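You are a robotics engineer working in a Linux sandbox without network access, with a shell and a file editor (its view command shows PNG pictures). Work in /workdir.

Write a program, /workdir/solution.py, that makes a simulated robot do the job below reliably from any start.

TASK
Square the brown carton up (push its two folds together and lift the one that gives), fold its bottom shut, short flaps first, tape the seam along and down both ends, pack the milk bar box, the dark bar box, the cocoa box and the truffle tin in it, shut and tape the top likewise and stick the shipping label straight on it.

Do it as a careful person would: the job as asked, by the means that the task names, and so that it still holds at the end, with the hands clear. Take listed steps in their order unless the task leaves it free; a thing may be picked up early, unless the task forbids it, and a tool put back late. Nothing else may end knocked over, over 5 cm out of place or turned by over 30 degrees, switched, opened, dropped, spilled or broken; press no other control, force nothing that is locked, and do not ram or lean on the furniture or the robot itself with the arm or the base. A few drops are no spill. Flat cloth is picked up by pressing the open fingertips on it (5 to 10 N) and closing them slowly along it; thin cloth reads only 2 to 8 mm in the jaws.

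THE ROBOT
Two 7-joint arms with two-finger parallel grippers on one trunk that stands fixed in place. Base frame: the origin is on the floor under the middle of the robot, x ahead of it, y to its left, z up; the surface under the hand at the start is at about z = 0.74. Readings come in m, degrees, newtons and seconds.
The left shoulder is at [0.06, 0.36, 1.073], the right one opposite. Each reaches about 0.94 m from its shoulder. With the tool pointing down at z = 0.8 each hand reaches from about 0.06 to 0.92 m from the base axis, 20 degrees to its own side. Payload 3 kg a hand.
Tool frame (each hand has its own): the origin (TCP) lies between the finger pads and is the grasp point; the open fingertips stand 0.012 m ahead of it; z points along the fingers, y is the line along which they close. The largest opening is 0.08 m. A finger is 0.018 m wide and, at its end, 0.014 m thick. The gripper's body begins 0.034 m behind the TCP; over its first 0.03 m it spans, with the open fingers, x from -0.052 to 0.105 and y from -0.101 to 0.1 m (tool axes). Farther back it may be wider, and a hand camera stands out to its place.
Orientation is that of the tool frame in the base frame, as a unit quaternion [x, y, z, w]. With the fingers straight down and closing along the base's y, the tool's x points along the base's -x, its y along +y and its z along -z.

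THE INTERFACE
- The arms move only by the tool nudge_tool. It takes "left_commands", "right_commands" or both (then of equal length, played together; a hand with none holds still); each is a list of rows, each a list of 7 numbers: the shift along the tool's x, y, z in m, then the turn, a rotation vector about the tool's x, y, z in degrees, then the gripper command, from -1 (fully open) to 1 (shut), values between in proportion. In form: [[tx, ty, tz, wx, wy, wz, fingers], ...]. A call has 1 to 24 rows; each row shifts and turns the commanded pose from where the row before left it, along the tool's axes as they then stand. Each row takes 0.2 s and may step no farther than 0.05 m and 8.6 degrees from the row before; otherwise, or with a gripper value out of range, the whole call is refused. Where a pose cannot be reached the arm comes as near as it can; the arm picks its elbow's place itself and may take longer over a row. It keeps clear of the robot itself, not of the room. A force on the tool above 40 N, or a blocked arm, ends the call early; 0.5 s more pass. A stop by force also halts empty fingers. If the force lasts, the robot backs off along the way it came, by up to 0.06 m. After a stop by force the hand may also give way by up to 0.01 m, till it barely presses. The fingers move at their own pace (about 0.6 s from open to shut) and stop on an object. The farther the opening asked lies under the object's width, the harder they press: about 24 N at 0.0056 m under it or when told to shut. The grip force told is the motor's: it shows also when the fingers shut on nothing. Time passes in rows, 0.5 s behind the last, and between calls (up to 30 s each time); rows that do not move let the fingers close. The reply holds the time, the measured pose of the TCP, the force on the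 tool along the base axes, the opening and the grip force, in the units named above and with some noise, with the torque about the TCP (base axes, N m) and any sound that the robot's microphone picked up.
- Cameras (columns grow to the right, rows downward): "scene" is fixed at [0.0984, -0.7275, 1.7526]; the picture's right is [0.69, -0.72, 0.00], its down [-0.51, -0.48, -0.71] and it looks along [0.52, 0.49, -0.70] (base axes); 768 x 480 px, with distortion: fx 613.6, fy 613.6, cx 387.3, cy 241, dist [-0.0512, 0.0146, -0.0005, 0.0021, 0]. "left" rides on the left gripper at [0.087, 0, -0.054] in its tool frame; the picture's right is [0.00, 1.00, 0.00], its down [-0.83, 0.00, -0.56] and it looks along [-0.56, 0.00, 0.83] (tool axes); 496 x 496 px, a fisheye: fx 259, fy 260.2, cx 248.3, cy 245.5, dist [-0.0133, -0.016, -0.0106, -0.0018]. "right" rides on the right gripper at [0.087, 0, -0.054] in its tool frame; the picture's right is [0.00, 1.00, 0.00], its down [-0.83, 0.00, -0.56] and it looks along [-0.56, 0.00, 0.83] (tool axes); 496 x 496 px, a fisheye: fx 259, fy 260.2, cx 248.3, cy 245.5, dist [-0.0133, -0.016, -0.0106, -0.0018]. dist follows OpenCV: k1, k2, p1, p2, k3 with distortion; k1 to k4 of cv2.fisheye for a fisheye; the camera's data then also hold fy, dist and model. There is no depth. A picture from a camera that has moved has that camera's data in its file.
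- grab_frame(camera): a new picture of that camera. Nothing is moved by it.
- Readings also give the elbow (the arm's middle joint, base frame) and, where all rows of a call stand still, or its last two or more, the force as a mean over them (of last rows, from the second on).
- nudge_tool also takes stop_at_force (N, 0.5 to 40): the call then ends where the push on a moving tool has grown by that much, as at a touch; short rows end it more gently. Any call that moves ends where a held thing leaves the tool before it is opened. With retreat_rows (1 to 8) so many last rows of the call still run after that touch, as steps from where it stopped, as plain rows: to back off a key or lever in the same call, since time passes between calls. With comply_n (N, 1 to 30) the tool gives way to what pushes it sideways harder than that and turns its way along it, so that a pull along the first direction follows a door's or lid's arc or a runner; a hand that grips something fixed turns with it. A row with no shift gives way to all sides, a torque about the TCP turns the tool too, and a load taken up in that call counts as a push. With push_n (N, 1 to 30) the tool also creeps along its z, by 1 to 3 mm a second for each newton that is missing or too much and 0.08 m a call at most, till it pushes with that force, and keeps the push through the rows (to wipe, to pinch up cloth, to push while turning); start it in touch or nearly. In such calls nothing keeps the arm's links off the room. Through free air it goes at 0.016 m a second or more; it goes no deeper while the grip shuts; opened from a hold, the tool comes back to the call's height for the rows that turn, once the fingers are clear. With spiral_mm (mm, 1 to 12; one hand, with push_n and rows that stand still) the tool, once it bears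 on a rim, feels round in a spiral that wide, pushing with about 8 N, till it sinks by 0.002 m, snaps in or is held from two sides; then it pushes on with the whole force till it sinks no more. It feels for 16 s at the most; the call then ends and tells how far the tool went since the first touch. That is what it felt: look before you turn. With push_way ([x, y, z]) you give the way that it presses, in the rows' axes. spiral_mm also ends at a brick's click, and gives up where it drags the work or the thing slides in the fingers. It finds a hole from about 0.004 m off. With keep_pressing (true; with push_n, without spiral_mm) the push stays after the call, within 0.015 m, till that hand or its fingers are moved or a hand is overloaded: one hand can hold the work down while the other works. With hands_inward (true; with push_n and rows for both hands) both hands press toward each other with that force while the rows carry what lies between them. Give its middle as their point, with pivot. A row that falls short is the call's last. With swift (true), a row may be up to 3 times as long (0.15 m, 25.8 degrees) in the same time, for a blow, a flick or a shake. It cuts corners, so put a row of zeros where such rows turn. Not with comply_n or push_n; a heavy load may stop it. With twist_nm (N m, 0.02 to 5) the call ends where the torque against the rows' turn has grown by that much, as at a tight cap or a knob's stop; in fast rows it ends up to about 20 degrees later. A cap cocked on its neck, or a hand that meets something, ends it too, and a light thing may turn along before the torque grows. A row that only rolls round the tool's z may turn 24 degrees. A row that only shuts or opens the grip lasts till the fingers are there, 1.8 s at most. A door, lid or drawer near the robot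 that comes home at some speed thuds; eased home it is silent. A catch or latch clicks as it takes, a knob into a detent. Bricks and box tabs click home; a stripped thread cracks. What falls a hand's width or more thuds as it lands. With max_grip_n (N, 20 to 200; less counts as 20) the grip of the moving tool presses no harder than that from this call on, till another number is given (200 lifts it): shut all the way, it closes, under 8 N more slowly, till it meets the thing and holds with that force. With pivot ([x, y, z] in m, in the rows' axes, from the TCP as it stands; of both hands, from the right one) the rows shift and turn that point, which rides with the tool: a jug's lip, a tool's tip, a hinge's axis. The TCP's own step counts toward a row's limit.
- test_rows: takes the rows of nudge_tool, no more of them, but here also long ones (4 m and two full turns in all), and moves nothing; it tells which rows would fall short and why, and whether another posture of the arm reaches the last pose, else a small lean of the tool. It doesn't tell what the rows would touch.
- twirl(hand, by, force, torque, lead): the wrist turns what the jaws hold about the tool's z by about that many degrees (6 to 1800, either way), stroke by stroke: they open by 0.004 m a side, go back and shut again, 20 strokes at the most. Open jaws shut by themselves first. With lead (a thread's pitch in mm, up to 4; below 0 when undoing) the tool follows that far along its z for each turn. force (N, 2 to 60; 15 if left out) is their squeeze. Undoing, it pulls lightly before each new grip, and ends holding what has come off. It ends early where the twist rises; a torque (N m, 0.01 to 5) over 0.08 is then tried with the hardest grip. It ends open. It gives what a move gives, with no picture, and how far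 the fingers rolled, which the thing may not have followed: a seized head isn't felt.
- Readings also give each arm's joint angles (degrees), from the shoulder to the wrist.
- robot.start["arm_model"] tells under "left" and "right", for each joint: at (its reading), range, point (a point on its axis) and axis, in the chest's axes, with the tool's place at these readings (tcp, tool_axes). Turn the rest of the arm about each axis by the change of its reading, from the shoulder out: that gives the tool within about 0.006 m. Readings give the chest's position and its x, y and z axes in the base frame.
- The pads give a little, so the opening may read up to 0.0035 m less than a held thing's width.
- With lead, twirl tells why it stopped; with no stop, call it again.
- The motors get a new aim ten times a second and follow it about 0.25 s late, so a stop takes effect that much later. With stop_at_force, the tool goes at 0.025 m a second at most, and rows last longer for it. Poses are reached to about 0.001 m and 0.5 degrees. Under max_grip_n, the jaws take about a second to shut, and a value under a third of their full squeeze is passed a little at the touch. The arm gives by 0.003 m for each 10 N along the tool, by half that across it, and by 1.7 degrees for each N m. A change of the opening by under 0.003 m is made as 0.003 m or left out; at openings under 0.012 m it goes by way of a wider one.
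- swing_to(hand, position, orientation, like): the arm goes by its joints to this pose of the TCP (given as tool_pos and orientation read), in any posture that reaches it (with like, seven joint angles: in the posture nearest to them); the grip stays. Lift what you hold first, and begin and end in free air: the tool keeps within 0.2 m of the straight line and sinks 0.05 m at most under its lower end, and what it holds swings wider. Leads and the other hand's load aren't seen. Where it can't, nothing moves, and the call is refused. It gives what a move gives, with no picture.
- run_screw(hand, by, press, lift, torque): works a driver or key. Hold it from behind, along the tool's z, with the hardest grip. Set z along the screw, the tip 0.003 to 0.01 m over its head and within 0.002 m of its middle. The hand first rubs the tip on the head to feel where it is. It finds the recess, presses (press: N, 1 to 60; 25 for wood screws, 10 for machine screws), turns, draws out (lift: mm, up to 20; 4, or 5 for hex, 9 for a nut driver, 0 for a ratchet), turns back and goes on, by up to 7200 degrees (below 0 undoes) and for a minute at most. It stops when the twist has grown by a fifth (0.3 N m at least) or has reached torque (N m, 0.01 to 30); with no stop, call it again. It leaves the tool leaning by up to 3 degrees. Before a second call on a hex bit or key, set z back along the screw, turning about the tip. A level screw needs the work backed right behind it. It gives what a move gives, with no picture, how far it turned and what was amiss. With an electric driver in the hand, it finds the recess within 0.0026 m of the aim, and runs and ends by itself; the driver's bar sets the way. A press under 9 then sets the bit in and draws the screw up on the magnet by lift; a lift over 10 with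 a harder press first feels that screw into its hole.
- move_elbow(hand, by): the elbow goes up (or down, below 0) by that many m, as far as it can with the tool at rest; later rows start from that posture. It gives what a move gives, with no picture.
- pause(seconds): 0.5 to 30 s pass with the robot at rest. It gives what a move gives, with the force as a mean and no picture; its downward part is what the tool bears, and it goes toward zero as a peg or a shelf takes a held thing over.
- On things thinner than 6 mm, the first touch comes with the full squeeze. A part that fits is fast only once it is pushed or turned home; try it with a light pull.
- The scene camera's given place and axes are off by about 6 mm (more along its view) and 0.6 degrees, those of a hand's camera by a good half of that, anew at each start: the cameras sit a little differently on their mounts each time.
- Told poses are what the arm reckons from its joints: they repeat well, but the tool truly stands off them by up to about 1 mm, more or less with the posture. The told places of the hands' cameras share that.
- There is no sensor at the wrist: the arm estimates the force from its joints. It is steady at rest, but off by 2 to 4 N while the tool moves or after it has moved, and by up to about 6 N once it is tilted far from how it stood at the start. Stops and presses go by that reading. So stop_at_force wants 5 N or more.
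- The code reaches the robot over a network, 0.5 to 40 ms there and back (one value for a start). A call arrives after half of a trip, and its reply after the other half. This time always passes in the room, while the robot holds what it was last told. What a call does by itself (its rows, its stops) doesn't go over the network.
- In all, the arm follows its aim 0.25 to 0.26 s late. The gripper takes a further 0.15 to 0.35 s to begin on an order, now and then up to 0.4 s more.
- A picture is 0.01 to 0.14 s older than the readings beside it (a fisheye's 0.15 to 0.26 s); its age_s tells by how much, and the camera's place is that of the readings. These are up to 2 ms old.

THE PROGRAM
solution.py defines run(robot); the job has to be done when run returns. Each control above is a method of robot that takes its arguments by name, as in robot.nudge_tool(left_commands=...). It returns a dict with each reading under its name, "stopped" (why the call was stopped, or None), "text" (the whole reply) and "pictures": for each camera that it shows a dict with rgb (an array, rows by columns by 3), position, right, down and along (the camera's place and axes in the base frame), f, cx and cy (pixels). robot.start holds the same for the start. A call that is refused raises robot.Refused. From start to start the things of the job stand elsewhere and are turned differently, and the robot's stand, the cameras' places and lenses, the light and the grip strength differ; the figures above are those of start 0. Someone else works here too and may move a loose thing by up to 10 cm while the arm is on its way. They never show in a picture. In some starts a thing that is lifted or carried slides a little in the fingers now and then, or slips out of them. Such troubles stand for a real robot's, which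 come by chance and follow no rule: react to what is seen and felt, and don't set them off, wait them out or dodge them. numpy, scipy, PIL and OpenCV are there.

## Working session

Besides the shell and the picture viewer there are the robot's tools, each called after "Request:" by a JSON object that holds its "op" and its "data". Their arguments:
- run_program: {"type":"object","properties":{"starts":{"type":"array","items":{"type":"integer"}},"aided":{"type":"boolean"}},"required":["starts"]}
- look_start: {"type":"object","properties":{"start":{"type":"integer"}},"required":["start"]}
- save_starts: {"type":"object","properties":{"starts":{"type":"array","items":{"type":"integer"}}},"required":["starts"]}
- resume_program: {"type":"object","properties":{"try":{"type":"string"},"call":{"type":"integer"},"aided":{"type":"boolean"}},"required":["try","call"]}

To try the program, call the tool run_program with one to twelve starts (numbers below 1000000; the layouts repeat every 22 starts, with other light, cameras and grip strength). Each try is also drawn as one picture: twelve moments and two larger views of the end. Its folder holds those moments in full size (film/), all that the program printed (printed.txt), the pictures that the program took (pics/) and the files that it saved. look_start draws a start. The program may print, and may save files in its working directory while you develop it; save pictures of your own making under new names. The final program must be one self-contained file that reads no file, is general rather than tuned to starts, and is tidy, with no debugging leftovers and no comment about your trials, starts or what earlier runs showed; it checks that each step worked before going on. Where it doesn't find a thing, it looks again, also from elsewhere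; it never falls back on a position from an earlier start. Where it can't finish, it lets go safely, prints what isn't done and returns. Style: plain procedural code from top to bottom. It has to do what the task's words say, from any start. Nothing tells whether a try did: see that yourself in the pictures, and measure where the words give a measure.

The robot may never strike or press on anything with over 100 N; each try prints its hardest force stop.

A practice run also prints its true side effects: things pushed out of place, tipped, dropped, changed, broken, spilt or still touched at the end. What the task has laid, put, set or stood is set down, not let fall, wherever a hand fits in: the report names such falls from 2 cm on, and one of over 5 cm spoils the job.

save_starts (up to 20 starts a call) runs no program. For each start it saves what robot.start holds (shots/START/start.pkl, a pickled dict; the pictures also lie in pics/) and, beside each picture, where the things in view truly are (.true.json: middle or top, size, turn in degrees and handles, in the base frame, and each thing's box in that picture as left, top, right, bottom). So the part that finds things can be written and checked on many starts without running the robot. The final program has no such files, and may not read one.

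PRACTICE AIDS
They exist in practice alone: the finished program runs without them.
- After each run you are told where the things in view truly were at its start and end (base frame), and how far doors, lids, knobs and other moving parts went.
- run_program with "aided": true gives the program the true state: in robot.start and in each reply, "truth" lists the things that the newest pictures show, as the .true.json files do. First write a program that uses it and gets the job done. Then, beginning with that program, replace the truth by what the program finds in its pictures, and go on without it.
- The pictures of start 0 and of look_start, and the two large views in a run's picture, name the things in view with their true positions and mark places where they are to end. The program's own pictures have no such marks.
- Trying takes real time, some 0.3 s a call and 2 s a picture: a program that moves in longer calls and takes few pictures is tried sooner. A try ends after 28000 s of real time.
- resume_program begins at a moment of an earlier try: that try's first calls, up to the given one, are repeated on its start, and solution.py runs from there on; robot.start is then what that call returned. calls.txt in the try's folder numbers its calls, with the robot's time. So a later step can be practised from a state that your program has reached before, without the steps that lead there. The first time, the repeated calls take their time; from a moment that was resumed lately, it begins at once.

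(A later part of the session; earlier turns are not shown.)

Request:
{"op": "run_program", "data": {"starts": [73,78,79,80,81,82,83,84,85,88,89,90], "aided": true}}

```text
start 73: the program ran to its end; ended at 1197 s after 740 calls; force stops 0; side effects: none; picture: runs/099_start73/film.png
truly, at the start (base frame, m): brown carton middle [0.66, -0.052, 0.742], turned -94.0 degrees; milk bar box middle [0.664, 0.132, 0.758], turned 174.0 degrees; brown carton inside top [0.616, -0.049, 0.818], turned -94.0 degrees; dark bar box middle [0.644, 0.29, 0.758], turned 138.0 degrees; cocoa box middle [0.781, 0.165, 0.758], turned -86.0 degrees; truffle tin middle [0.908, 0.221, 0.758], turned 83.0 degrees; shipping label middle [0.891, 0.073, 0.815], turned -84.0 degrees; brown carton back wall middle [0.649, -0.202, 0.751], turned to 178.0 degrees (shut 90.0, open 0.0); brown carton back bottom flap middle [0.561, -0.196, 0.751], turned to 0.0 degrees (shut 90.0, open 0.0); brown carton right wall middle [0.647, -0.237, 0.744], turned to 2.0 degrees (shut 90.0, open 0.0); brown carton right bottom flap middle [0.562, -0.231, 0.744], turned to -0.0 degrees (shut 90.0, open 0.0); brown carton back top flap middle [0.738, -0.208, 0.751], turned to 0.0 degrees (shut 90.0, open 0.0); brown carton right top flap middle [0.732, -0.243, 0.744], turned to -0.0 degrees (shut 90.0, open 0.0); brown carton front bottom flap middle [0.572, -0.046, 0.742], turned to 0.0 degrees (shut 90.0, open 0.0); brown carton left wall middle [0.663, -0.017, 0.748], turned to 2.0 degrees (shut 90.0, open 0.0); brown carton left bottom flap middle [0.578, -0.011, 0.748], turned to 0.0 degrees (shut 90.0, open 0.0)
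truly, at the end (base frame, m): brown carton middle [0.665, -0.274, 0.792], turned 162.0 degrees; shipping label middle [0.697, -0.168, 0.845], turned -109.0 degrees; brown carton front top flap middle [0.677, -0.237, 0.843], turned to 90.2 degrees (shut 90.0, open 0.0); brown carton right top flap middle [0.616, -0.175, 0.839], turned to 89.9 degrees (shut 90.0, open 0.0); brown carton back top flap middle [0.695, -0.162, 0.843], turned to 90.2 degrees (shut 90.0, open 0.0); brown carton right wall middle [0.579, -0.165, 0.792], turned to 87.5 degrees (shut 90.0, open 0.0); brown carton left top flap middle [0.755, -0.224, 0.839], turned to 89.9 degrees (shut 90.0, open 0.0); brown carton back wall middle [0.707, -0.126, 0.792], turned to 92.5 degrees (shut 90.0, open 0.0); brown carton left wall middle [0.792, -0.235, 0.792], turned to 87.5 degrees (shut 90.0, open 0.0)
truly, parts that move: brown carton back wall turns from 90 (shut) to 0 (open) degrees: 178 at the start, 45.5 to 178 on the way, 92.5 at the end; brown carton back bottom flap turns from 90 (shut) to 0 (open) degrees: 0 at the start, -62.1 to 90.3 on the way, 90 at the end; brown carton right wall turns from 90 (shut) to 0 (open) degrees: 2 at the start, 2 to 134.5 on the way, 87.5 at the end; brown carton right bottom flap turns from 90 (shut) to 0 (open) degrees: -0 at the start, -0 to 128.4 on the way, 89.7 at the end; brown carton back top flap turns from 90 (shut) to 0 (open) degrees: 0 at the start, -62 to 90.3 on the way, 90.2 at the end; brown carton right top flap turns from 90 (shut) to 0 (open) degrees: -0 at the start, -89.2 to 124.4 on the way, 89.9 at the end; brown carton front bottom flap turns from 90 (shut) to 0 (open) degrees: 0 at the start, -61.9 to 90.3 on the way, 90 at the end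; brown carton left wall turns from 90 (shut) to 0 (open) degrees: 2 at the start, 2 to 134.5 on the way, 87.5 at the end
pack: a move was stopped: stopped in row 4 (left hand): the held thing left the tool; the commanded pose is now the measured one
pack: a move was stopped: stopped in row 4 (left hand): the held thing left the tool; the commanded pose is now the measured one
tape_seam: a move was stopped: stopped in row 16 (right hand): the held thing left the tool; the commanded pose is now the measured one
The carton is packed, taped and labelled.

start 78: the program ran to its end; ended at 1073 s after 642 calls; force stops 1, the hardest at 40 N; side effects: none; picture: runs/099_start78/film.png
truly, at the start (base frame, m): brown carton middle [0.732, -0.157, 0.742], turned -94.0 degrees; milk bar box middle [0.641, 0.049, 0.758], turned 100.0 degrees; brown carton inside top [0.687, -0.154, 0.818], turned -94.0 degrees; dark bar box middle [0.76, 0.071, 0.758], turned 165.0 degrees; cocoa box middle [0.837, 0.226, 0.758], turned -38.0 degrees; truffle tin middle [0.71, 0.228, 0.758], turned -72.0 degrees; shipping label middle [0.88, 0.1, 0.815], turned -90.0 degrees; brown carton left bottom flap middle [0.65, -0.116, 0.748], turned to 0.0 degrees (shut 90.0, open 0.0); brown carton front bottom flap middle [0.643, -0.15, 0.742], turned to 0.0 degrees (shut 90.0, open 0.0); brown carton back bottom flap middle [0.632, -0.3, 0.751], turned to 0.0 degrees (shut 90.0, open 0.0); brown carton left wall middle [0.734, -0.122, 0.748], turned to 2.0 degrees (shut 90.0, open 0.0); brown carton right bottom flap middle [0.634, -0.335, 0.744], turned to -0.0 degrees (shut 90.0, open 0.0); brown carton back wall middle [0.721, -0.306, 0.751], turned to 178.0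 degrees (shut 90.0, open 0.0); brown carton right wall middle [0.718, -0.342, 0.744], turned to 2.0 degrees (shut 90.0, open 0.0); brown carton left top flap middle [0.819, -0.128, 0.748], turned to 0.0 degrees (shut 90.0, open 0.0)
truly, at the end (base frame, m): brown carton middle [0.664, -0.273, 0.792], turned 161.0 degrees; shipping label middle [0.698, -0.166, 0.845], turned -109.0 degrees; brown carton front top flap middle [0.676, -0.237, 0.843], turned to 90.2 degrees (shut 90.0, open 0.0); brown carton right top flap middle [0.616, -0.174, 0.839], turned to 89.9 degrees (shut 90.0, open 0.0); brown carton back top flap middle [0.695, -0.162, 0.843], turned to 90.2 degrees (shut 90.0, open 0.0); brown carton left top flap middle [0.755, -0.225, 0.839], turned to 89.9 degrees (shut 90.0, open 0.0); brown carton right wall middle [0.58, -0.163, 0.792], turned to 87.5 degrees (shut 90.0, open 0.0); brown carton back wall middle [0.707, -0.126, 0.792], turned to 92.5 degrees (shut 90.0, open 0.0); brown carton left wall middle [0.791, -0.235, 0.792], turned to 87.5 degrees (shut 90.0, open 0.0)
truly, parts that move: brown carton left bottom flap turns from 90 (shut) to 0 (open) degrees: 0 at the start, 0 to 123.2 on the way, 89.7 at the end; brown carton front bottom flap turns from 90 (shut) to 0 (open) degrees: 0 at the start, -62 to 90.3 on the way, 90 at the end; brown carton back bottom flap turns from 90 (shut) to 0 (open) degrees: 0 at the start, -61.9 to 90.3 on the way, 90 at the end; brown carton left wall turns from 90 (shut) to 0 (open) degrees: 2 at the start, 2 to 134.4 on the way, 87.5 at the end; brown carton right bottom flap turns from 90 (shut) to 0 (open) degrees: -0 at the start, -0 to 130 on the way, 89.7 at the end; brown carton back wall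 turns from 90 (shut) to 0 (open) degrees: 178 at the start, 45.6 to 178 on the way, 92.5 at the end; brown carton right wall turns from 90 (shut) to 0 (open) degrees: 2 at the start, 2 to 134.4 on the way, 87.5 at the end; brown carton left top flap turns from 90 (shut) to 0 (open) degrees: 0 at the start, -88.2 to 130 on the way, 89.9 at the end
erect: a move was stopped: stopped in row 5 (right hand): the force on the tool passed its limit at 40 N (the readings are from after the stop); the commanded pose is now the measured one
The carton is packed, taped and labelled.

start 79: the program ran to its end; ended at 1112 s after 671 calls; force stops 1, the hardest at 40 N; side effects: none; picture: runs/099_start79/film.png
truly, at the start (base frame, m): brown carton middle [0.718, -0.19, 0.742], turned -106.0 degrees; milk bar box middle [0.666, 0.006, 0.758], turned -111.0 degrees; brown carton inside top [0.675, -0.177, 0.818], turned -106.0 degrees; dark bar box middle [0.763, 0.044, 0.758], turned 103.0 degrees; cocoa box middle [0.75, 0.247, 0.758], turned 126.0 degrees; truffle tin middle [0.639, 0.156, 0.758], turned 87.0 degrees; shipping label middle [0.875, 0.068, 0.815], turned -121.0 degrees; brown carton back bottom flap middle [0.591, -0.309, 0.751], turned to 0.0 degrees (shut 90.0, open 0.0); brown carton right bottom flap middle [0.585, -0.344, 0.744], turned to -0.0 degrees (shut 90.0, open 0.0); brown carton back wall middle [0.676, -0.334, 0.751], turned to 178.0 degrees (shut 90.0, open 0.0); brown carton right wall middle [0.666, -0.368, 0.744], turned to 2.0 degrees (shut 90.0, open 0.0); brown carton front bottom flap middle [0.633, -0.165, 0.742], turned to 0.0 degrees (shut 90.0, open 0.0); brown carton left bottom flap middle [0.646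, -0.132, 0.748], turned to 0.0 degrees (shut 90.0, open 0.0); brown carton back top flap middle [0.761, -0.359, 0.751], turned to 0.0 degrees (shut 90.0, open 0.0); brown carton left wall middle [0.728, -0.156, 0.748], turned to 2.0 degrees (shut 90.0, open 0.0); brown carton right top flap middle [0.748, -0.391, 0.744], turned to -0.0 degrees (shut 90.0, open 0.0)
truly, at the end (base frame, m): brown carton middle [0.663, -0.272, 0.792], turned 161.0 degrees; shipping label middle [0.697, -0.166, 0.845], turned -109.0 degrees; brown carton front top flap middle [0.675, -0.236, 0.843], turned to 90.2 degrees (shut 90.0, open 0.0); brown carton right top flap middle [0.615, -0.174, 0.839], turned to 89.9 degrees (shut 90.0, open 0.0); brown carton back top flap middle [0.694, -0.161, 0.843], turned to 90.2 degrees (shut 90.0, open 0.0); brown carton left top flap middle [0.754, -0.224, 0.839], turned to 89.9 degrees (shut 90.0, open 0.0); brown carton right wall middle [0.579, -0.163, 0.792], turned to 87.7 degrees (shut 90.0, open 0.0); brown carton back wall middle [0.707, -0.125, 0.792], turned to 92.3 degrees (shut 90.0, open 0.0); brown carton left wall middle [0.791, -0.234, 0.792], turned to 87.7 degrees (shut 90.0, open 0.0)
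truly, parts that move: brown carton back bottom flap turns from 90 (shut) to 0 (open) degrees: 0 at the start, -61.4 to 90.3 on the way, 90 at the end; brown carton right bottom flap turns from 90 (shut) to 0 (open) degrees: -0 at the start, -0 to 129.6 on the way, 89.7 at the end; brown carton back wall turns from 90 (shut) to 0 (open) degrees: 178 at the start, 45.8 to 178 on the way, 92.3 at the end; brown carton right wall turns from 90 (shut) to 0 (open) degrees: 2 at the start, 2 to 134.2 on the way, 87.7 at the end; brown carton front bottom flap turns from 90 (shut) to 0 (open) degrees: 0 at the start, -61.7 to 90.3 on the way, 90 at the end; brown carton left bottom flap turns from 90 (shut) to 0 (open) degrees: 0 at the start, 0 to 123.9 on the way, 89.7 at the end; brown carton back top flap turns from 90 (shut) to 0 (open) degrees: 0 at the start, -61.5 to 90.3 on the way, 90.2 at the end; brown carton left wall turns from 90 (shut) to 0 (open) degrees: 2 at the start, 2 to 134.2 on the way, 87.7 at the end
stick_label: a move was stopped: stopped in row 1 (left hand): the force on the tool passed its limit at 40 N (the readings are from after the stop); the commanded pose is now the measured one
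The carton is packed, taped and labelled.

start 80: the program ran to its end; ended at 1161 s after 685 calls; force stops 0; side effects: none; picture: runs/099_start80/film.png
truly, at the start (base frame, m): brown carton middle [0.672, -0.282, 0.742], turned -57.0 degrees; milk bar box middle [0.676, -0.032, 0.758], turned -86.0 degrees; brown carton inside top [0.634, -0.307, 0.818], turned -57.0 degrees; dark bar box middle [0.762, 0.002, 0.758], turned 98.0 degrees; cocoa box middle [0.817, 0.198, 0.758], turned 51.0 degrees; truffle tin middle [0.679, 0.141, 0.758], turned -85.0 degrees; shipping label middle [0.863, 0.006, 0.815], turned -106.0 degrees; brown carton left bottom flap middle [0.581, -0.3, 0.748], turned to 0.0 degrees (shut 90.0, open 0.0); brown carton front bottom flap middle [0.597, -0.331, 0.742], turned to 0.0 degrees (shut 90.0, open 0.0); brown carton left wall middle [0.652, -0.253, 0.748], turned to 2.0 degrees (shut 90.0, open 0.0); brown carton back bottom flap middle [0.68, -0.456, 0.751], turned to 0.0 degrees (shut 90.0, open 0.0); brown carton left top flap middle [0.723, -0.206, 0.748], turned to 0.0 degrees (shut 90.0, open 0.0); brown carton front top flap middle [0.746, -0.233, 0.742], turned to 0.0 degrees (shut 90.0, open 0.0); brown carton back wall middle [0.754, -0.407, 0.751], turned to 178.0 degrees (shut 90.0, open 0.0); brown carton right bottom flap middle [0.703, -0.483, 0.744], turned to -0.0 degrees (shut 90.0, open 0.0); brown carton right wall middle [0.774, -0.437, 0.744], turned to 2.0 degrees (shut 90.0, open 0.0)
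truly, at the end (base frame, m): brown carton middle [0.664, -0.273, 0.792], turned 162.0 degrees; shipping label middle [0.7, -0.166, 0.845], turned -108.0 degrees; brown carton front top flap middle [0.675, -0.237, 0.843], turned to 90.2 degrees (shut 90.0, open 0.0); brown carton right top flap middle [0.616, -0.176, 0.839], turned to 89.9 degrees (shut 90.0, open 0.0); brown carton back top flap middle [0.696, -0.162, 0.843], turned to 90.2 degrees (shut 90.0, open 0.0); brown carton left top flap middle [0.756, -0.223, 0.839], turned to 89.9 degrees (shut 90.0, open 0.0); brown carton right wall middle [0.579, -0.165, 0.792], turned to 88.7 degrees (shut 90.0, open 0.0); brown carton back wall middle [0.708, -0.126, 0.792], turned to 91.3 degrees (shut 90.0, open 0.0); brown carton left wall middle [0.792, -0.234, 0.792], turned to 88.7 degrees (shut 90.0, open 0.0)
truly, parts that move: brown carton left bottom flap turns from 90 (shut) to 0 (open) degrees: 0 at the start, 0 to 122.5 on the way, 89.7 at the end; brown carton front bottom flap turns from 90 (shut) to 0 (open) degrees: 0 at the start, -62 to 90.3 on the way, 90 at the end; brown carton left wall turns from 90 (shut) to 0 (open) degrees: 2 at the start, 2 to 134.8 on the way, 88.7 at the end; brown carton back bottom flap turns from 90 (shut) to 0 (open) degrees: 0 at the start, -61.3 to 90.3 on the way, 90 at the end; brown carton left top flap turns from 90 (shut) to 0 (open) degrees: 0 at the start, -88 to 130.1 on the way, 89.9 at the end; brown carton front top flap turns from 90 (shut) to 0 (open) degrees: 0 at the start, -79.9 to 90.3 on the way, 90.2 at the end; brown carton back wall turns from 90 (shut) to 0 (open) degrees: 178 at the start, 45.2 to 178 on the way, 91.3 at the end; brown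 carton right bottom flap turns from 90 (shut) to 0 (open) degrees: -0 at the start, -0 to 130.3 on the way, 89.7 at the end
tape_seam: a move was stopped: stopped in row 14 (right hand): the held thing left the tool; the commanded pose is now the measured one
The carton is packed, taped and labelled.

start 81: the program ran to its end; ended at 998 s after 598 calls; force stops 0; side effects: none; picture: runs/099_start81/film.png
truly, at the start (base frame, m): brown carton middle [0.733, -0.249, 0.742], turned -105.0 degrees; milk bar box middle [0.612, -0.054, 0.758], turned 168.0 degrees; brown carton inside top [0.69, -0.237, 0.818], turned -105.0 degrees; dark bar box middle [0.629, 0.101, 0.758], turned 88.0 degrees; cocoa box middle [0.759, 0.147, 0.758], turned 29.0 degrees; truffle tin middle [0.753, 0.037, 0.758], turned 132.0 degrees; shipping label middle [0.858, -0.004, 0.815], turned -89.0 degrees; brown carton back bottom flap middle [0.608, -0.37, 0.751], turned to 0.0 degrees (shut 90.0, open 0.0); brown carton front bottom flap middle [0.647, -0.225, 0.742], turned to 0.0 degrees (shut 90.0, open 0.0); brown carton left bottom flap middle [0.66, -0.192, 0.748], turned to 0.0 degrees (shut 90.0, open 0.0); brown carton back wall middle [0.693, -0.393, 0.751], turned to 178.0 degrees (shut 90.0, open 0.0); brown carton left wall middle [0.742, -0.215, 0.748], turned to 2.0 degrees (shut 90.0, open 0.0); brown carton back top flap middle [0.779, -0.417, 0.751], turned to 0.0 degrees (shut 90.0, open 0.0); brown carton front top flap middle [0.819, -0.272, 0.742], turned to 0.0 degrees (shut 90.0, open 0.0); brown carton left top flap middle [0.824, -0.237, 0.748], turned to 0.0 degrees (shut 90.0, open 0.0)
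truly, at the end (base frame, m): brown carton middle [0.662, -0.271, 0.792], turned 161.0 degrees; shipping label middle [0.699, -0.165, 0.845], turned -109.0 degrees; brown carton front top flap middle [0.675, -0.235, 0.843], turned to 90.2 degrees (shut 90.0, open 0.0); brown carton right top flap middle [0.615, -0.173, 0.839], turned to 89.9 degrees (shut 90.0, open 0.0); brown carton back top flap middle [0.695, -0.161, 0.843], turned to 90.2 degrees (shut 90.0, open 0.0); brown carton left top flap middle [0.754, -0.222, 0.839], turned to 89.9 degrees (shut 90.0, open 0.0); brown carton right wall middle [0.579, -0.162, 0.792], turned to 88.3 degrees (shut 90.0, open 0.0); brown carton back wall middle [0.707, -0.124, 0.792], turned to 91.7 degrees (shut 90.0, open 0.0); brown carton left wall middle [0.791, -0.233, 0.792], turned to 88.3 degrees (shut 90.0, open 0.0); brown carton back bottom flap middle [0.695, -0.161, 0.742], turned to 90.0 degrees (shut 90.0, open 0.0)
truly, parts that move: brown carton back bottom flap turns from 90 (shut) to 0 (open) degrees: 0 at the start, -61.8 to 90.3 on the way, 90 at the end; brown carton front bottom flap turns from 90 (shut) to 0 (open) degrees: 0 at the start, -61.7 to 90.3 on the way, 90 at the end; brown carton left bottom flap turns from 90 (shut) to 0 (open) degrees: 0 at the start, -1.1 to 123.5 on the way, 89.7 at the end; brown carton back wall turns from 90 (shut) to 0 (open) degrees: 178 at the start, 46.6 to 178 on the way, 91.7 at the end; brown carton left wall turns from 90 (shut) to 0 (open) degrees: 2 at the start, 2 to 133.4 on the way, 88.3 at the end; brown carton back top flap turns from 90 (shut) to 0 (open) degrees: 0 at the start, -61.8 to 90.3 on the way, 90.2 at the end; brown carton front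 top flap turns from 90 (shut) to 0 (open) degrees: 0 at the start, -79.9 to 90.3 on the way, 90.2 at the end; brown carton left top flap turns from 90 (shut) to 0 (open) degrees: 0 at the start, -87.2 to 128.5 on the way, 89.9 at the end
The carton is packed, taped and labelled.

start 82: the program ran to its end; ended at 1034 s after 606 calls; force stops 0; side effects: none; picture: runs/099_start82/film.png
truly, at the start (base frame, m): brown carton middle [0.667, -0.185, 0.742], turned -88.0 degrees; milk bar box middle [0.634, 0.059, 0.758], turned 135.0 degrees; brown carton inside top [0.623, -0.187, 0.818], turned -88.0 degrees; dark bar box middle [0.764, 0.0, 0.758], turned -165.0 degrees; cocoa box middle [0.858, 0.211, 0.758], turned -155.0 degrees; truffle tin middle [0.712, 0.261, 0.758], turned 69.0 degrees; shipping label middle [0.904, 0.036, 0.815], turned -104.0 degrees; brown carton back wall middle [0.674, -0.334, 0.751], turned to 178.0 degrees (shut 90.0, open 0.0); brown carton back bottom flap middle [0.585, -0.338, 0.751], turned to 0.0 degrees (shut 90.0, open 0.0); brown carton right wall middle [0.675, -0.37, 0.744], turned to 2.0 degrees (shut 90.0, open 0.0); brown carton right bottom flap middle [0.59, -0.373, 0.744], turned to -0.0 degrees (shut 90.0, open 0.0); brown carton front bottom flap middle [0.579, -0.189, 0.742], turned to 0.0 degrees (shut 90.0, open 0.0); brown carton back top flap middle [0.763, -0.331, 0.751], turned to 0.0 degrees (shut 90.0, open 0.0); brown carton left wall middle [0.666, -0.15, 0.748], turned to 2.0 degrees (shut 90.0, open 0.0); brown carton left bottom flap middle [0.581, -0.153, 0.748], turned to 0.0 degrees (shut 90.0, open 0.0); brown carton right top flap middle [0.76, -0.366, 0.744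], turned to -0.0 degrees (shut 90.0, open 0.0)
truly, at the end (base frame, m): brown carton middle [0.665, -0.272, 0.792], turned 161.0 degrees; shipping label middle [0.693, -0.163, 0.845], turned -109.0 degrees; brown carton front top flap middle [0.677, -0.236, 0.843], turned to 90.1 degrees (shut 90.0, open 0.0); brown carton right top flap middle [0.617, -0.174, 0.839], turned to 89.8 degrees (shut 90.0, open 0.0); brown carton back top flap middle [0.695, -0.161, 0.843], turned to 90.1 degrees (shut 90.0, open 0.0); brown carton right wall middle [0.58, -0.163, 0.792], turned to 87.5 degrees (shut 90.0, open 0.0); brown carton back wall middle [0.708, -0.125, 0.792], turned to 92.5 degrees (shut 90.0, open 0.0); brown carton left wall middle [0.792, -0.234, 0.792], turned to 87.5 degrees (shut 90.0, open 0.0)
truly, parts that move: brown carton back wall turns from 90 (shut) to 0 (open) degrees: 178 at the start, 45.2 to 178 on the way, 92.5 at the end; brown carton back bottom flap turns from 90 (shut) to 0 (open) degrees: 0 at the start, -62 to 90.3 on the way, 90 at the end; brown carton right wall turns from 90 (shut) to 0 (open) degrees: 2 at the start, 2 to 134.8 on the way, 87.5 at the end; brown carton right bottom flap turns from 90 (shut) to 0 (open) degrees: -0 at the start, -0 to 130.7 on the way, 89.7 at the end; brown carton front bottom flap turns from 90 (shut) to 0 (open) degrees: 0 at the start, -61.8 to 90.3 on the way, 90 at the end; brown carton back top flap turns from 90 (shut) to 0 (open) degrees: 0 at the start, -61.7 to 90.3 on the way, 90.1 at the end; brown carton left wall turns from 90 (shut) to 0 (open) degrees: 2 at the start, 2 to 134.8 on the way, 87.5 at the end; brown carton left bottom flap turns from 90 (shut) to 0 (open)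 degrees: 0 at the start, 0 to 123.4 on the way, 89.7 at the end
The carton is packed, taped and labelled.

start 83: the program ran to its end; ended at 1005 s after 600 calls; force stops 0; side effects: none; picture: runs/099_start83/film.png
truly, at the start (base frame, m): brown carton middle [0.746, -0.183, 0.742], turned -103.0 degrees; milk bar box middle [0.626, 0.053, 0.758], turned 130.0 degrees; brown carton inside top [0.702, -0.173, 0.818], turned -103.0 degrees; dark bar box middle [0.763, 0.004, 0.758], turned 101.0 degrees; cocoa box middle [0.764, 0.173, 0.758], turned -64.0 degrees; truffle tin middle [0.644, 0.233, 0.758], turned 41.0 degrees; shipping label middle [0.876, 0.06, 0.815], turned -92.0 degrees; brown carton front bottom flap middle [0.659, -0.163, 0.742], turned to 0.0 degrees (shut 90.0, open 0.0); brown carton left bottom flap middle [0.671, -0.13, 0.748], turned to 0.0 degrees (shut 90.0, open 0.0); brown carton back bottom flap middle [0.626, -0.309, 0.751], turned to 0.0 degrees (shut 90.0, open 0.0); brown carton right bottom flap middle [0.622, -0.344, 0.744], turned to -0.0 degrees (shut 90.0, open 0.0); brown carton left wall middle [0.754, -0.149, 0.748], turned to 2.0 degrees (shut 90.0, open 0.0); brown carton back wall middle [0.712, -0.329, 0.751], turned to 178.0 degrees (shut 90.0, open 0.0); brown carton left top flap middle [0.836, -0.168, 0.748], turned to 0.0 degrees (shut 90.0, open 0.0); brown carton front top flap middle [0.832, -0.203, 0.742], turned to 0.0 degrees (shut 90.0, open 0.0); brown carton back top flap middle [0.799, -0.349, 0.751], turned to 0.0 degrees (shut 90.0, open 0.0)
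truly, at the end (base frame, m): brown carton middle [0.665, -0.275, 0.792], turned 161.0 degrees; shipping label middle [0.69, -0.166, 0.845], turned -109.0 degrees; brown carton front top flap middle [0.677, -0.239, 0.843], turned to 90.2 degrees (shut 90.0, open 0.0); brown carton right top flap middle [0.617, -0.177, 0.839], turned to 89.9 degrees (shut 90.0, open 0.0); brown carton back top flap middle [0.695, -0.164, 0.843], turned to 90.2 degrees (shut 90.0, open 0.0); brown carton left top flap middle [0.755, -0.226, 0.839], turned to 89.9 degrees (shut 90.0, open 0.0); brown carton right wall middle [0.58, -0.166, 0.792], turned to 87.5 degrees (shut 90.0, open 0.0); brown carton back wall middle [0.707, -0.128, 0.792], turned to 92.5 degrees (shut 90.0, open 0.0); brown carton left wall middle [0.792, -0.237, 0.792], turned to 87.5 degrees (shut 90.0, open 0.0); brown carton back bottom flap middle [0.695, -0.164, 0.742], turned to 90.0 degrees (shut 90.0, open 0.0)
truly, parts that move: brown carton front bottom flap turns from 90 (shut) to 0 (open) degrees: 0 at the start, -61.5 to 90.3 on the way, 90 at the end; brown carton left bottom flap turns from 90 (shut) to 0 (open) degrees: 0 at the start, -0.2 to 124.4 on the way, 89.7 at the end; brown carton back bottom flap turns from 90 (shut) to 0 (open) degrees: 0 at the start, -61.3 to 90.3 on the way, 90 at the end; brown carton right bottom flap turns from 90 (shut) to 0 (open) degrees: -0 at the start, -0 to 130.2 on the way, 89.7 at the end; brown carton left wall turns from 90 (shut) to 0 (open) degrees: 2 at the start, 2 to 133.2 on the way, 87.5 at the end; brown carton back wall turns from 90 (shut) to 0 (open) degrees: 178 at the start, 46.8 to 178 on the way, 92.5 at the end; brown carton left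 top flap turns from 90 (shut) to 0 (open) degrees: 0 at the start, -88.5 to 130.8 on the way, 89.9 at the end; brown carton front top flap turns from 90 (shut) to 0 (open) degrees: 0 at the start, -80.4 to 90.3 on the way, 90.2 at the end
The carton is packed, taped and labelled.

start 84: the program ran to its end; ended at 1030 s after 613 calls; force stops 0; side effects: none; picture: runs/099_start84/film.png
truly, at the start (base frame, m): brown carton middle [0.758, -0.193, 0.742], turned -103.0 degrees; milk bar box middle [0.753, 0.143, 0.758], turned 15.0 degrees; brown carton inside top [0.715, -0.182, 0.818], turned -103.0 degrees; dark bar box middle [0.681, 0.031, 0.758], turned 62.0 degrees; cocoa box middle [0.762, 0.265, 0.758], turned 162.0 degrees; truffle tin middle [0.602, 0.138, 0.758], turned -7.0 degrees; shipping label middle [0.9, 0.054, 0.815], turned -100.0 degrees; brown carton back bottom flap middle [0.638, -0.318, 0.751], turned to 0.0 degrees (shut 90.0, open 0.0); brown carton right bottom flap middle [0.633, -0.353, 0.744], turned to -0.0 degrees (shut 90.0, open 0.0); brown carton front bottom flap middle [0.672, -0.172, 0.742], turned to 0.0 degrees (shut 90.0, open 0.0); brown carton left bottom flap middle [0.684, -0.139, 0.748], turned to 0.0 degrees (shut 90.0, open 0.0); brown carton back wall middle [0.724, -0.338, 0.751], turned to 178.0 degrees (shut 90.0, open 0.0); brown carton right wall middle [0.716, -0.373, 0.744], turned to 2.0 degrees (shut 90.0, open 0.0); brown carton left wall middle [0.767, -0.158, 0.748], turned to 2.0 degrees (shut 90.0, open 0.0); label feeder middle [0.926, 0.05, 0.777], turned -100.0 degrees
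truly, at the end (base frame, m): brown carton middle [0.666, -0.274, 0.792], turned 162.0 degrees; shipping label middle [0.692, -0.165, 0.845], turned -109.0 degrees; brown carton front top flap middle [0.678, -0.238, 0.843], turned to 90.1 degrees (shut 90.0, open 0.0); brown carton right top flap middle [0.617, -0.176, 0.839], turned to 89.8 degrees (shut 90.0, open 0.0); brown carton back top flap middle [0.696, -0.163, 0.843], turned to 90.1 degrees (shut 90.0, open 0.0); brown carton left top flap middle [0.757, -0.225, 0.839], turned to 89.8 degrees (shut 90.0, open 0.0); brown carton right wall middle [0.581, -0.165, 0.792], turned to 87.5 degrees (shut 90.0, open 0.0); brown carton back wall middle [0.708, -0.126, 0.792], turned to 92.5 degrees (shut 90.0, open 0.0); brown carton left wall middle [0.793, -0.235, 0.792], turned to 87.5 degrees (shut 90.0, open 0.0)
truly, parts that move: brown carton back bottom flap turns from 90 (shut) to 0 (open) degrees: 0 at the start, -61.3 to 90.3 on the way, 90 at the end; brown carton right bottom flap turns from 90 (shut) to 0 (open) degrees: -0 at the start, -0 to 129.3 on the way, 89.7 at the end; brown carton front bottom flap turns from 90 (shut) to 0 (open) degrees: 0 at the start, -61.7 to 90.3 on the way, 90 at the end; brown carton left bottom flap turns from 90 (shut) to 0 (open) degrees: 0 at the start, 0 to 123.4 on the way, 89.7 at the end; brown carton back wall turns from 90 (shut) to 0 (open) degrees: 178 at the start, 45.4 to 178 on the way, 92.5 at the end; brown carton right wall turns from 90 (shut) to 0 (open) degrees: 2 at the start, 2 to 134.6 on the way, 87.5 at the end; brown carton left wall turns from 90 (shut) to 0 (open) degrees: 2 at the start, 2 to 134.6 on the way, 87.5 at the end; brown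 carton right top flap turns from 90 (shut) to 0 (open) degrees: -0 at the start, -89.9 to 126.6 on the way, 89.8 at the end
The carton is packed, taped and labelled.

start 85: the program ran to its end; ended at 1157 s after 719 calls; force stops 0; side effects: none; picture: runs/099_start85/film.png
truly, at the start (base frame, m): brown carton middle [0.73, -0.175, 0.742], turned -90.0 degrees; milk bar box middle [0.603, 0.048, 0.758], turned -75.0 degrees; brown carton inside top [0.685, -0.175, 0.818], turned -90.0 degrees; dark bar box middle [0.687, 0.228, 0.758], turned -33.0 degrees; cocoa box middle [0.799, 0.175, 0.758], turned -68.0 degrees; truffle tin middle [0.71, 0.04, 0.758], turned 24.0 degrees; shipping label middle [0.88, 0.05, 0.815], turned -90.0 degrees; brown carton front bottom flap middle [0.641, -0.175, 0.742], turned to 0.0 degrees (shut 90.0, open 0.0); brown carton left bottom flap middle [0.645, -0.14, 0.748], turned to 0.0 degrees (shut 90.0, open 0.0); brown carton back bottom flap middle [0.641, -0.325, 0.751], turned to 0.0 degrees (shut 90.0, open 0.0); brown carton left wall middle [0.73, -0.14, 0.748], turned to 2.0 degrees (shut 90.0, open 0.0); brown carton back wall middle [0.73, -0.325, 0.751], turned to 178.0 degrees (shut 90.0, open 0.0); brown carton right bottom flap middle [0.645, -0.36, 0.744], turned to -0.0 degrees (shut 90.0, open 0.0); brown carton right wall middle [0.73, -0.36, 0.744], turned to 2.0 degrees (shut 90.0, open 0.0); brown carton front top flap middle [0.819, -0.175, 0.742], turned to 0.0 degrees (shut 90.0, open 0.0); brown carton left top flap middle [0.815, -0.14, 0.748], turned to 0.0 degrees (shut 90.0, open 0.0)
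truly, at the end (base frame, m): brown carton middle [0.664, -0.272, 0.792], turned 162.0 degrees; shipping label middle [0.701, -0.167, 0.845], turned -109.0 degrees; brown carton front top flap middle [0.676, -0.235, 0.843], turned to 90.2 degrees (shut 90.0, open 0.0); brown carton right top flap middle [0.617, -0.173, 0.839], turned to 89.9 degrees (shut 90.0, open 0.0); brown carton back top flap middle [0.696, -0.16, 0.843], turned to 90.2 degrees (shut 90.0, open 0.0); brown carton left top flap middle [0.756, -0.222, 0.839], turned to 89.9 degrees (shut 90.0, open 0.0); brown carton right wall middle [0.58, -0.162, 0.792], turned to 87.8 degrees (shut 90.0, open 0.0); brown carton back wall middle [0.708, -0.124, 0.792], turned to 92.2 degrees (shut 90.0, open 0.0); brown carton left wall middle [0.792, -0.233, 0.792], turned to 87.8 degrees (shut 90.0, open 0.0)
truly, parts that move: brown carton front bottom flap turns from 90 (shut) to 0 (open) degrees: 0 at the start, -61.5 to 90.3 on the way, 90 at the end; brown carton left bottom flap turns from 90 (shut) to 0 (open) degrees: 0 at the start, 0 to 123.6 on the way, 89.7 at the end; brown carton back bottom flap turns from 90 (shut) to 0 (open) degrees: 0 at the start, -61.3 to 90.3 on the way, 90 at the end; brown carton left wall turns from 90 (shut) to 0 (open) degrees: 2 at the start, 2 to 133.8 on the way, 87.8 at the end; brown carton back wall turns from 90 (shut) to 0 (open) degrees: 178 at the start, 46.2 to 178 on the way, 92.2 at the end; brown carton right bottom flap turns from 90 (shut) to 0 (open) degrees: -0 at the start, -0 to 130.8 on the way, 89.7 at the end; brown carton right wall turns from 90 (shut) to 0 (open) degrees: 2 at the start, 2 to 133.8 on the way, 87.8 at the end; brown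 carton front top flap turns from 90 (shut) to 0 (open) degrees: 0 at the start, -80.3 to 90.3 on the way, 90.2 at the end
tape_seam: a move was stopped: stopped in row 16 (right hand): the held thing left the tool; the commanded pose is now the measured one
pack: a move was stopped: stopped in row 13 (left hand): the held thing left the tool; the commanded pose is now the measured one
tape_seam: a move was stopped: stopped in row 10 (right hand): the held thing left the tool; the commanded pose is now the measured one
tape_seam: a move was stopped: stopped in row 17 (right hand): the held thing left the tool; the commanded pose is now the measured one
The carton is packed, taped and labelled.

start 88: the program ran to its end; ended at 1135 s after 683 calls; force stops 0; side effects: none; picture: runs/099_start88/film.png
truly, at the start (base frame, m): milk bar box middle [0.729, 0.124, 0.758], turned 82.0 degrees; brown carton inside top [0.685, -0.125, 0.818], turned -90.0 degrees; dark bar box middle [0.736, 0.031, 0.758], turned -175.0 degrees; cocoa box middle [0.746, 0.288, 0.758], turned -2.0 degrees; truffle tin middle [0.588, 0.124, 0.758], turned 180.0 degrees; shipping label middle [0.88, 0.1, 0.815], turned -90.0 degrees; brown carton back bottom flap middle [0.641, -0.275, 0.751], turned to 0.0 degrees (shut 90.0, open 0.0); brown carton right bottom flap middle [0.645, -0.31, 0.744], turned to -0.0 degrees (shut 90.0, open 0.0); brown carton back wall middle [0.73, -0.275, 0.751], turned to 178.0 degrees (shut 90.0, open 0.0); brown carton front bottom flap middle [0.641, -0.125, 0.742], turned to 0.0 degrees (shut 90.0, open 0.0); brown carton right wall middle [0.73, -0.31, 0.744], turned to 2.0 degrees (shut 90.0, open 0.0); brown carton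 left bottom flap middle [0.645, -0.09, 0.748], turned to 0.0 degrees (shut 90.0, open 0.0); brown carton left wall middle [0.73, -0.09, 0.748], turned to 2.0 degrees (shut 90.0, open 0.0); brown carton back top flap middle [0.819, -0.275, 0.751], turned to 0.0 degrees (shut 90.0, open 0.0); brown carton right top flap middle [0.815, -0.31, 0.744], turned to -0.0 degrees (shut 90.0, open 0.0); brown carton front top flap middle [0.819, -0.125, 0.742], turned to 0.0 degrees (shut 90.0, open 0.0)
truly, at the end (base frame, m): brown carton middle [0.666, -0.271, 0.792], turned 161.0 degrees; shipping label middle [0.701, -0.164, 0.845], turned -109.0 degrees; brown carton front top flap middle [0.678, -0.235, 0.843], turned to 90.2 degrees (shut 90.0, open 0.0); brown carton right top flap middle [0.619, -0.172, 0.839], turned to 89.9 degrees (shut 90.0, open 0.0); brown carton back top flap middle [0.697, -0.16, 0.843], turned to 90.2 degrees (shut 90.0, open 0.0); brown carton left top flap middle [0.757, -0.223, 0.839], turned to 89.9 degrees (shut 90.0, open 0.0); brown carton right wall middle [0.582, -0.161, 0.792], turned to 87.5 degrees (shut 90.0, open 0.0); brown carton back wall middle [0.71, -0.124, 0.792], turned to 92.5 degrees (shut 90.0, open 0.0); brown carton left wall middle [0.794, -0.234, 0.792], turned to 87.5 degrees (shut 90.0, open 0.0)
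truly, parts that move: brown carton back bottom flap turns from 90 (shut) to 0 (open) degrees: 0 at the start, -61.6 to 90.3 on the way, 90 at the end; brown carton right bottom flap turns from 90 (shut) to 0 (open) degrees: -0 at the start, -0 to 128.9 on the way, 89.7 at the end; brown carton back wall turns from 90 (shut) to 0 (open) degrees: 178 at the start, 46.1 to 178 on the way, 92.5 at the end; brown carton front bottom flap turns from 90 (shut) to 0 (open) degrees: 0 at the start, -61.5 to 90.3 on the way, 90 at the end; brown carton right wall turns from 90 (shut) to 0 (open) degrees: 2 at the start, 2 to 133.9 on the way, 87.5 at the end; brown carton left bottom flap turns from 90 (shut) to 0 (open) degrees: 0 at the start, 0 to 123.4 on the way, 89.7 at the end; brown carton left wall turns from 90 (shut) to 0 (open) degrees: 2 at the start, 2 to 133.9 on the way, 87.5 at the end; brown carton back top flap turns from 90 (shut) to 0 (open) degrees: 0 at the start, -60.5 to 90.3 on the way, 90.2 at the end
tape_seam: a move was stopped: stopped in row 14 (right hand): the held thing left the tool; the commanded pose is now the measured one
The carton is packed, taped and labelled.

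start 89: the program ran to its end; ended at 1021 s after 614 calls; force stops 0; side effects: none; picture: runs/099_start89/film.png
truly, at the start (base frame, m): brown carton middle [0.734, -0.224, 0.742], turned -109.0 degrees; milk bar box middle [0.628, 0.01, 0.758], turned 97.0 degrees; brown carton inside top [0.691, -0.209, 0.818], turned -109.0 degrees; dark bar box middle [0.613, 0.116, 0.758], turned 171.0 degrees; cocoa box middle [0.632, 0.203, 0.758], turned -17.0 degrees; truffle tin middle [0.75, 0.242, 0.758], turned -70.0 degrees; shipping label middle [0.832, 0.075, 0.815], turned -92.0 degrees; brown carton back bottom flap middle [0.6, -0.336, 0.751], turned to 0.0 degrees (shut 90.0, open 0.0); brown carton right bottom flap middle [0.592, -0.37, 0.744], turned to -0.0 degrees (shut 90.0, open 0.0); brown carton back wall middle [0.684, -0.365, 0.751], turned to 178.0 degrees (shut 90.0, open 0.0); brown carton front bottom flap middle [0.65, -0.194, 0.742], turned to 0.0 degrees (shut 90.0, open 0.0); brown carton right wall middle [0.672, -0.399, 0.744], turned to 2.0 degrees (shut 90.0, open 0.0); brown carton left bottom flap middle [0.665, -0.163, 0.748], turned to 0.0 degrees (shut 90.0, open 0.0); label feeder middle [0.858, 0.074, 0.777], turned -92.0 degrees; brown carton left wall middle [0.745, -0.191, 0.748], turned to 2.0 degrees (shut 90.0, open 0.0); brown carton back top flap middle [0.767, -0.395, 0.751], turned to 0.0 degrees (shut 90.0, open 0.0)
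truly, at the end (base frame, m): brown carton middle [0.665, -0.272, 0.792], turned 162.0 degrees; shipping label middle [0.7, -0.165, 0.845], turned -109.0 degrees; brown carton front top flap middle [0.677, -0.236, 0.843], turned to 90.2 degrees (shut 90.0, open 0.0); brown carton right top flap middle [0.617, -0.174, 0.839], turned to 89.9 degrees (shut 90.0, open 0.0); brown carton back top flap middle [0.695, -0.16, 0.843], turned to 90.2 degrees (shut 90.0, open 0.0); brown carton right wall middle [0.58, -0.163, 0.792], turned to 87.6 degrees (shut 90.0, open 0.0); brown carton back wall middle [0.707, -0.124, 0.792], turned to 92.4 degrees (shut 90.0, open 0.0)
truly, parts that move: brown carton back bottom flap turns from 90 (shut) to 0 (open) degrees: 0 at the start, -61.2 to 90.3 on the way, 90 at the end; brown carton right bottom flap turns from 90 (shut) to 0 (open) degrees: -0 at the start, -0 to 129.4 on the way, 89.7 at the end; brown carton back wall turns from 90 (shut) to 0 (open) degrees: 178 at the start, 45.2 to 178 on the way, 92.4 at the end; brown carton front bottom flap turns from 90 (shut) to 0 (open) degrees: 0 at the start, -61.6 to 90.3 on the way, 90 at the end; brown carton right wall turns from 90 (shut) to 0 (open) degrees: 2 at the start, 2 to 134.8 on the way, 87.6 at the end; brown carton left bottom flap turns from 90 (shut) to 0 (open) degrees: 0 at the start, 0 to 122.5 on the way, 89.7 at the end; brown carton left wall turns from 90 (shut) to 0 (open) degrees: 2 at the start, 2 to 134.8 on the way, 87.6 at the end; brown carton back top flap turns from 90 (shut) to 0 (open) degrees: 0 at the start, -61.5 to 90.3 on the way, 90.2 at the end
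The carton is packed, taped and labelled.

start 90: the program ran to its end; ended at 1117 s after 674 calls; force stops 1, the hardest at 40 N; side effects: none; picture: runs/099_start90/film.png
truly, at the start (base frame, m): brown carton middle [0.699, -0.081, 0.742], turned -69.0 degrees; milk bar box middle [0.671, 0.136, 0.758], turned 91.0 degrees; brown carton inside top [0.657, -0.097, 0.818], turned -69.0 degrees; dark bar box middle [0.771, 0.092, 0.758], turned 7.0 degrees; cocoa box middle [0.789, 0.193, 0.758], turned 140.0 degrees; truffle tin middle [0.657, 0.298, 0.758], turned 135.0 degrees; shipping label middle [0.915, 0.199, 0.815], turned -74.0 degrees; brown carton front bottom flap middle [0.616, -0.113, 0.742], turned to 0.0 degrees (shut 90.0, open 0.0); brown carton back bottom flap middle [0.67, -0.253, 0.751], turned to 0.0 degrees (shut 90.0, open 0.0); brown carton left bottom flap middle [0.607, -0.079, 0.748], turned to 0.0 degrees (shut 90.0, open 0.0); brown carton right bottom flap middle [0.686, -0.284, 0.744], turned to -0.0 degrees (shut 90.0, open 0.0); brown carton back wall middle [0.753, -0.221, 0.751], turned to 178.0 degrees (shut 90.0, open 0.0); brown carton left wall middle [0.686, -0.048, 0.748], turned to 2.0 degrees (shut 90.0, open 0.0); brown carton right wall middle [0.766, -0.254, 0.744], turned to 2.0 degrees (shut 90.0, open 0.0); brown carton left top flap middle [0.765, -0.018, 0.748], turned to 0.0 degrees (shut 90.0, open 0.0); brown carton front top flap middle [0.782, -0.049, 0.742], turned to 0.0 degrees (shut 90.0, open 0.0)
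truly, at the end (base frame, m): brown carton middle [0.663, -0.272, 0.792], turned 162.0 degrees; shipping label middle [0.702, -0.166, 0.845], turned -108.0 degrees; brown carton front top flap middle [0.675, -0.235, 0.843], turned to 90.2 degrees (shut 90.0, open 0.0); brown carton right top flap middle [0.615, -0.174, 0.839], turned to 89.9 degrees (shut 90.0, open 0.0); brown carton back top flap middle [0.694, -0.16, 0.843], turned to 90.2 degrees (shut 90.0, open 0.0); brown carton left top flap middle [0.755, -0.222, 0.839], turned to 89.9 degrees (shut 90.0, open 0.0); brown carton right wall middle [0.578, -0.163, 0.792], turned to 88.1 degrees (shut 90.0, open 0.0); brown carton back wall middle [0.706, -0.124, 0.792], turned to 91.9 degrees (shut 90.0, open 0.0); brown carton left wall middle [0.791, -0.232, 0.792], turned to 88.1 degrees (shut 90.0, open 0.0)
truly, parts that move: brown carton front bottom flap turns from 90 (shut) to 0 (open) degrees: 0 at the start, -61.3 to 90.3 on the way, 90 at the end; brown carton back bottom flap turns from 90 (shut) to 0 (open) degrees: 0 at the start, -61.9 to 90.3 on the way, 90 at the end; brown carton left bottom flap turns from 90 (shut) to 0 (open) degrees: 0 at the start, 0 to 123.3 on the way, 89.7 at the end; brown carton right bottom flap turns from 90 (shut) to 0 (open) degrees: -0 at the start, -0 to 129.7 on the way, 89.7 at the end; brown carton back wall turns from 90 (shut) to 0 (open) degrees: 178 at the start, 45 to 178 on the way, 91.9 at the end; brown carton left wall turns from 90 (shut) to 0 (open) degrees: 2 at the start, 2 to 135 on the way, 88.1 at the end; brown carton right wall turns from 90 (shut) to 0 (open) degrees: 2 at the start, 2 to 135 on the way, 88.1 at the end; brown carton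 left top flap turns from 90 (shut) to 0 (open) degrees: 0 at the start, -88.5 to 129.8 on the way, 89.9 at the end
make_room: the tape gun has slipped
make_room: a move was stopped: stopped in row 1 (right hand): the held thing left the tool; the commanded pose is now the measured one
erect: a move was stopped: stopped in row 8 (left hand): the force on the tool passed its limit at 40 N (the readings are from after the stop); the commanded pose is now the measured one
The carton is packed, taped and labelled.
```

```bash
cd /workdir
for s in 78 79 90; do echo "--- $s"; grep -B4 -A3 "TROUBLE.*passed\|TROUBLE.*erect\|TROUBLE.*label" runs/099_start$s/log.txt | grep -v ">>" | cut -c1-210; done; grep -n "go_one('left', label_pinch(frame, -0.0\|go_both(\*\[opening\|go_both(opening\|go_both(folds\|go_both(fold_poses" runs/099_start79/solution.py | cut -c1-120
```

```text
--- 78
#89 lying (0.656 -0.209 2) e(0.4 0.7 0.1) q0.97 a2
#93 MOVED brown carton [0.732, -0.157, 0.742] -94.0 [0.655, -0.21, 0.742] -88.0
#96 lying (0.655 -0.209 2) e(-0.2 1.5 0.3) q0.76 a2
#98 TROUBLE expect:23 < go:188 < go_both:202 < open_flat:919 < erect:984 < attempt:1922 a move was stopped: stopped in row 5 (right hand): the force on the tool passed its limit at 40 N (the readings are from a
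#98 dp[0. 0. 0.] dr[0. 0. 0.] F[1 0 2] g80.0/0 [ 24  60  17  74 -20  48 -41] dp[0. 0. 0.] dr[0. 0. 0.] F[-2 -1  2] g80.0/0 [ -14   41    2  108   -3   29 -101]
#99 KB=0 KT=0 LB=0 LT=0 LW=2 RB=-0 RT=0 {'brown': ([0.655, -0.21, 0.742], -88.0, 0), 'milk ': ([0.641, 0.049, 0.758], 100.0, 0), 'dark ': ([0.76, 0.071, 0.758], 165.0, 0), 'cocoa': ([0.837, 0.226, 0.758], -38.0
#112 lying (0.656 -0.209 2) e(0.6 0.9 0.0) q0.97 a2
--- 79
#611 === step 17 sticking the label on t=999
#615 label (0.874 0.068 -31) e(-0.6 -0.0 -0.1) q1.00
#616 swing left [0.763 0.135 1.015] [-15  30  33 112 -16  -6 -97] [-19  33  34 109 -43  -4 -74]
#622 TROUBLE expect:23 < go:188 < set_jaws:208 < take_label:1836 < stick_label:1847 < attempt:1922 a move was stopped: stopped in row 1 (left hand): the force on the tool passed its limit at 40 N (the readings 
#622 dp[0. 0. 0.] dr[0. 0. 0.] F[ 0  0 -2] g0.6/0 [  0  63  17  79 -39  -8 -77] dp[-0.1  0.   0. ] dr[0.1 0.  0. ] F[0 0 0] g80.0/0 [  7 -16  -7 133   4  57 -46]
#623 KB=90 KT=90 FT=90 LB=90 LT=90 LW=88 RT=90 {'brown': ([0.663, -0.272, 0.792], 161.0, 90), 'milk ': ([0.733, -0.234, 0.765], -111.0, 0), 'dark ': ([0.628, -0.195, 0.765], 72.0, 0), 'cocoa': ([0.68, -0.213, 0
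#634 box (0.684 -0.198 -19) e(-0.5 0.1 -0.1) q0.93 a93 [88 86 86 89] true a88 [90, 90, 90, 90]
--- 90
#117 lying (0.652 -0.209 12) e(-0.3 1.0 -0.4) q0.92 a2
#124 lying (0.652 -0.209 13) e(-0.2 0.6 0.2) q0.80 a2
#126 felt [-0.5  0.3] dp[ 0.1 -0.6  2. ] dr[ 0.1 -0.5  0.1] F[-3  0  3] g79.5/0 dp[ 0.6 -0.8  2.3] dr[ 0.2  0.  -0. ] F[-4 -1  4] g80.0/0
#129 TROUBLE expect:23 < go:188 < go_both:202 < open_flat:926 < erect:984 < attempt:1922 a move was stopped: stopped in row 8 (left hand): the force on the tool passed its limit at 40 N (the readings are from a
#129 dp[-0.1 -0.5 -1.2] dr[-0.2  0.1  0. ] F[ 1 -2 -1] g80.0/0 [ 23  53  15  86 -19  42 -31] dp[-0.1 -0.1 -0.6] dr[ 0.3 -0.1  0. ] F[0 0 0] g80.0/0 [ -20   47    6   97   -9   35 -110]
#130 KB=0 KT=0 FB=0 FT=0 LB=0 LT=0 LW=2 RB=-0 RT=-0 {'brown': ([0.654, -0.212, 0.742], -78.0, 0), 'milk ': ([0.671, 0.136, 0.758], 91.0, 0), 'dark ': ([0.771, 0.092, 0.758], 7.0, 0), 'cocoa': ([0.789, 0.193, 0.
#143 lying (0.653 -0.212 11) e(-0.7 0.5 -0.1) q0.98 a2
915:    go_both(fold_poses(flat, 0, apart=0.012, raised=0.035))
918:    go_both(fold_poses(flat, 0, apart=0.012, raised=0.01), step=0.01)
919:    go_both(fold_poses(flat, 0, apart=0.012, raised=-0.003), step=0.003)
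925:        go_both(folds(0, apart=0.012, raised=0.0005), folds(0), step=0.003)
926:        go_both(opening(2), step=0.002)
927:        go_both(*[opening(a) for a in np.r_[span(2, 26, 1.1), span(29, 96, 3)]])
1831:    go_one('left', label_pinch(frame, -0.09, 0.007, 40))
1833:    go_one('left', label_pinch(frame, -0.051, 0.007, 40), step=0.01)
1835:    go_one('left', label_pinch(frame, -0.041, 0.02, 40), step=0.002)
1837:    go_one('left', label_pinch(frame, -0.036, 0.067, 40), label_pinch(frame, -0.03, 0.12, 40), step=0.005)
1838:    go_one('left', label_pinch(frame, -0.06, 0.17, 40))
1849:    go_one('left', label_pinch(frame, -0.011, 0.13, 40))
1857:    go_one('left', label_pinch(frame, -0.055, 0.033, 50), step=0.004)
1858:    go_one('left', label_pinch(frame, -0.09, 0.04, 50), step=0.004)
```

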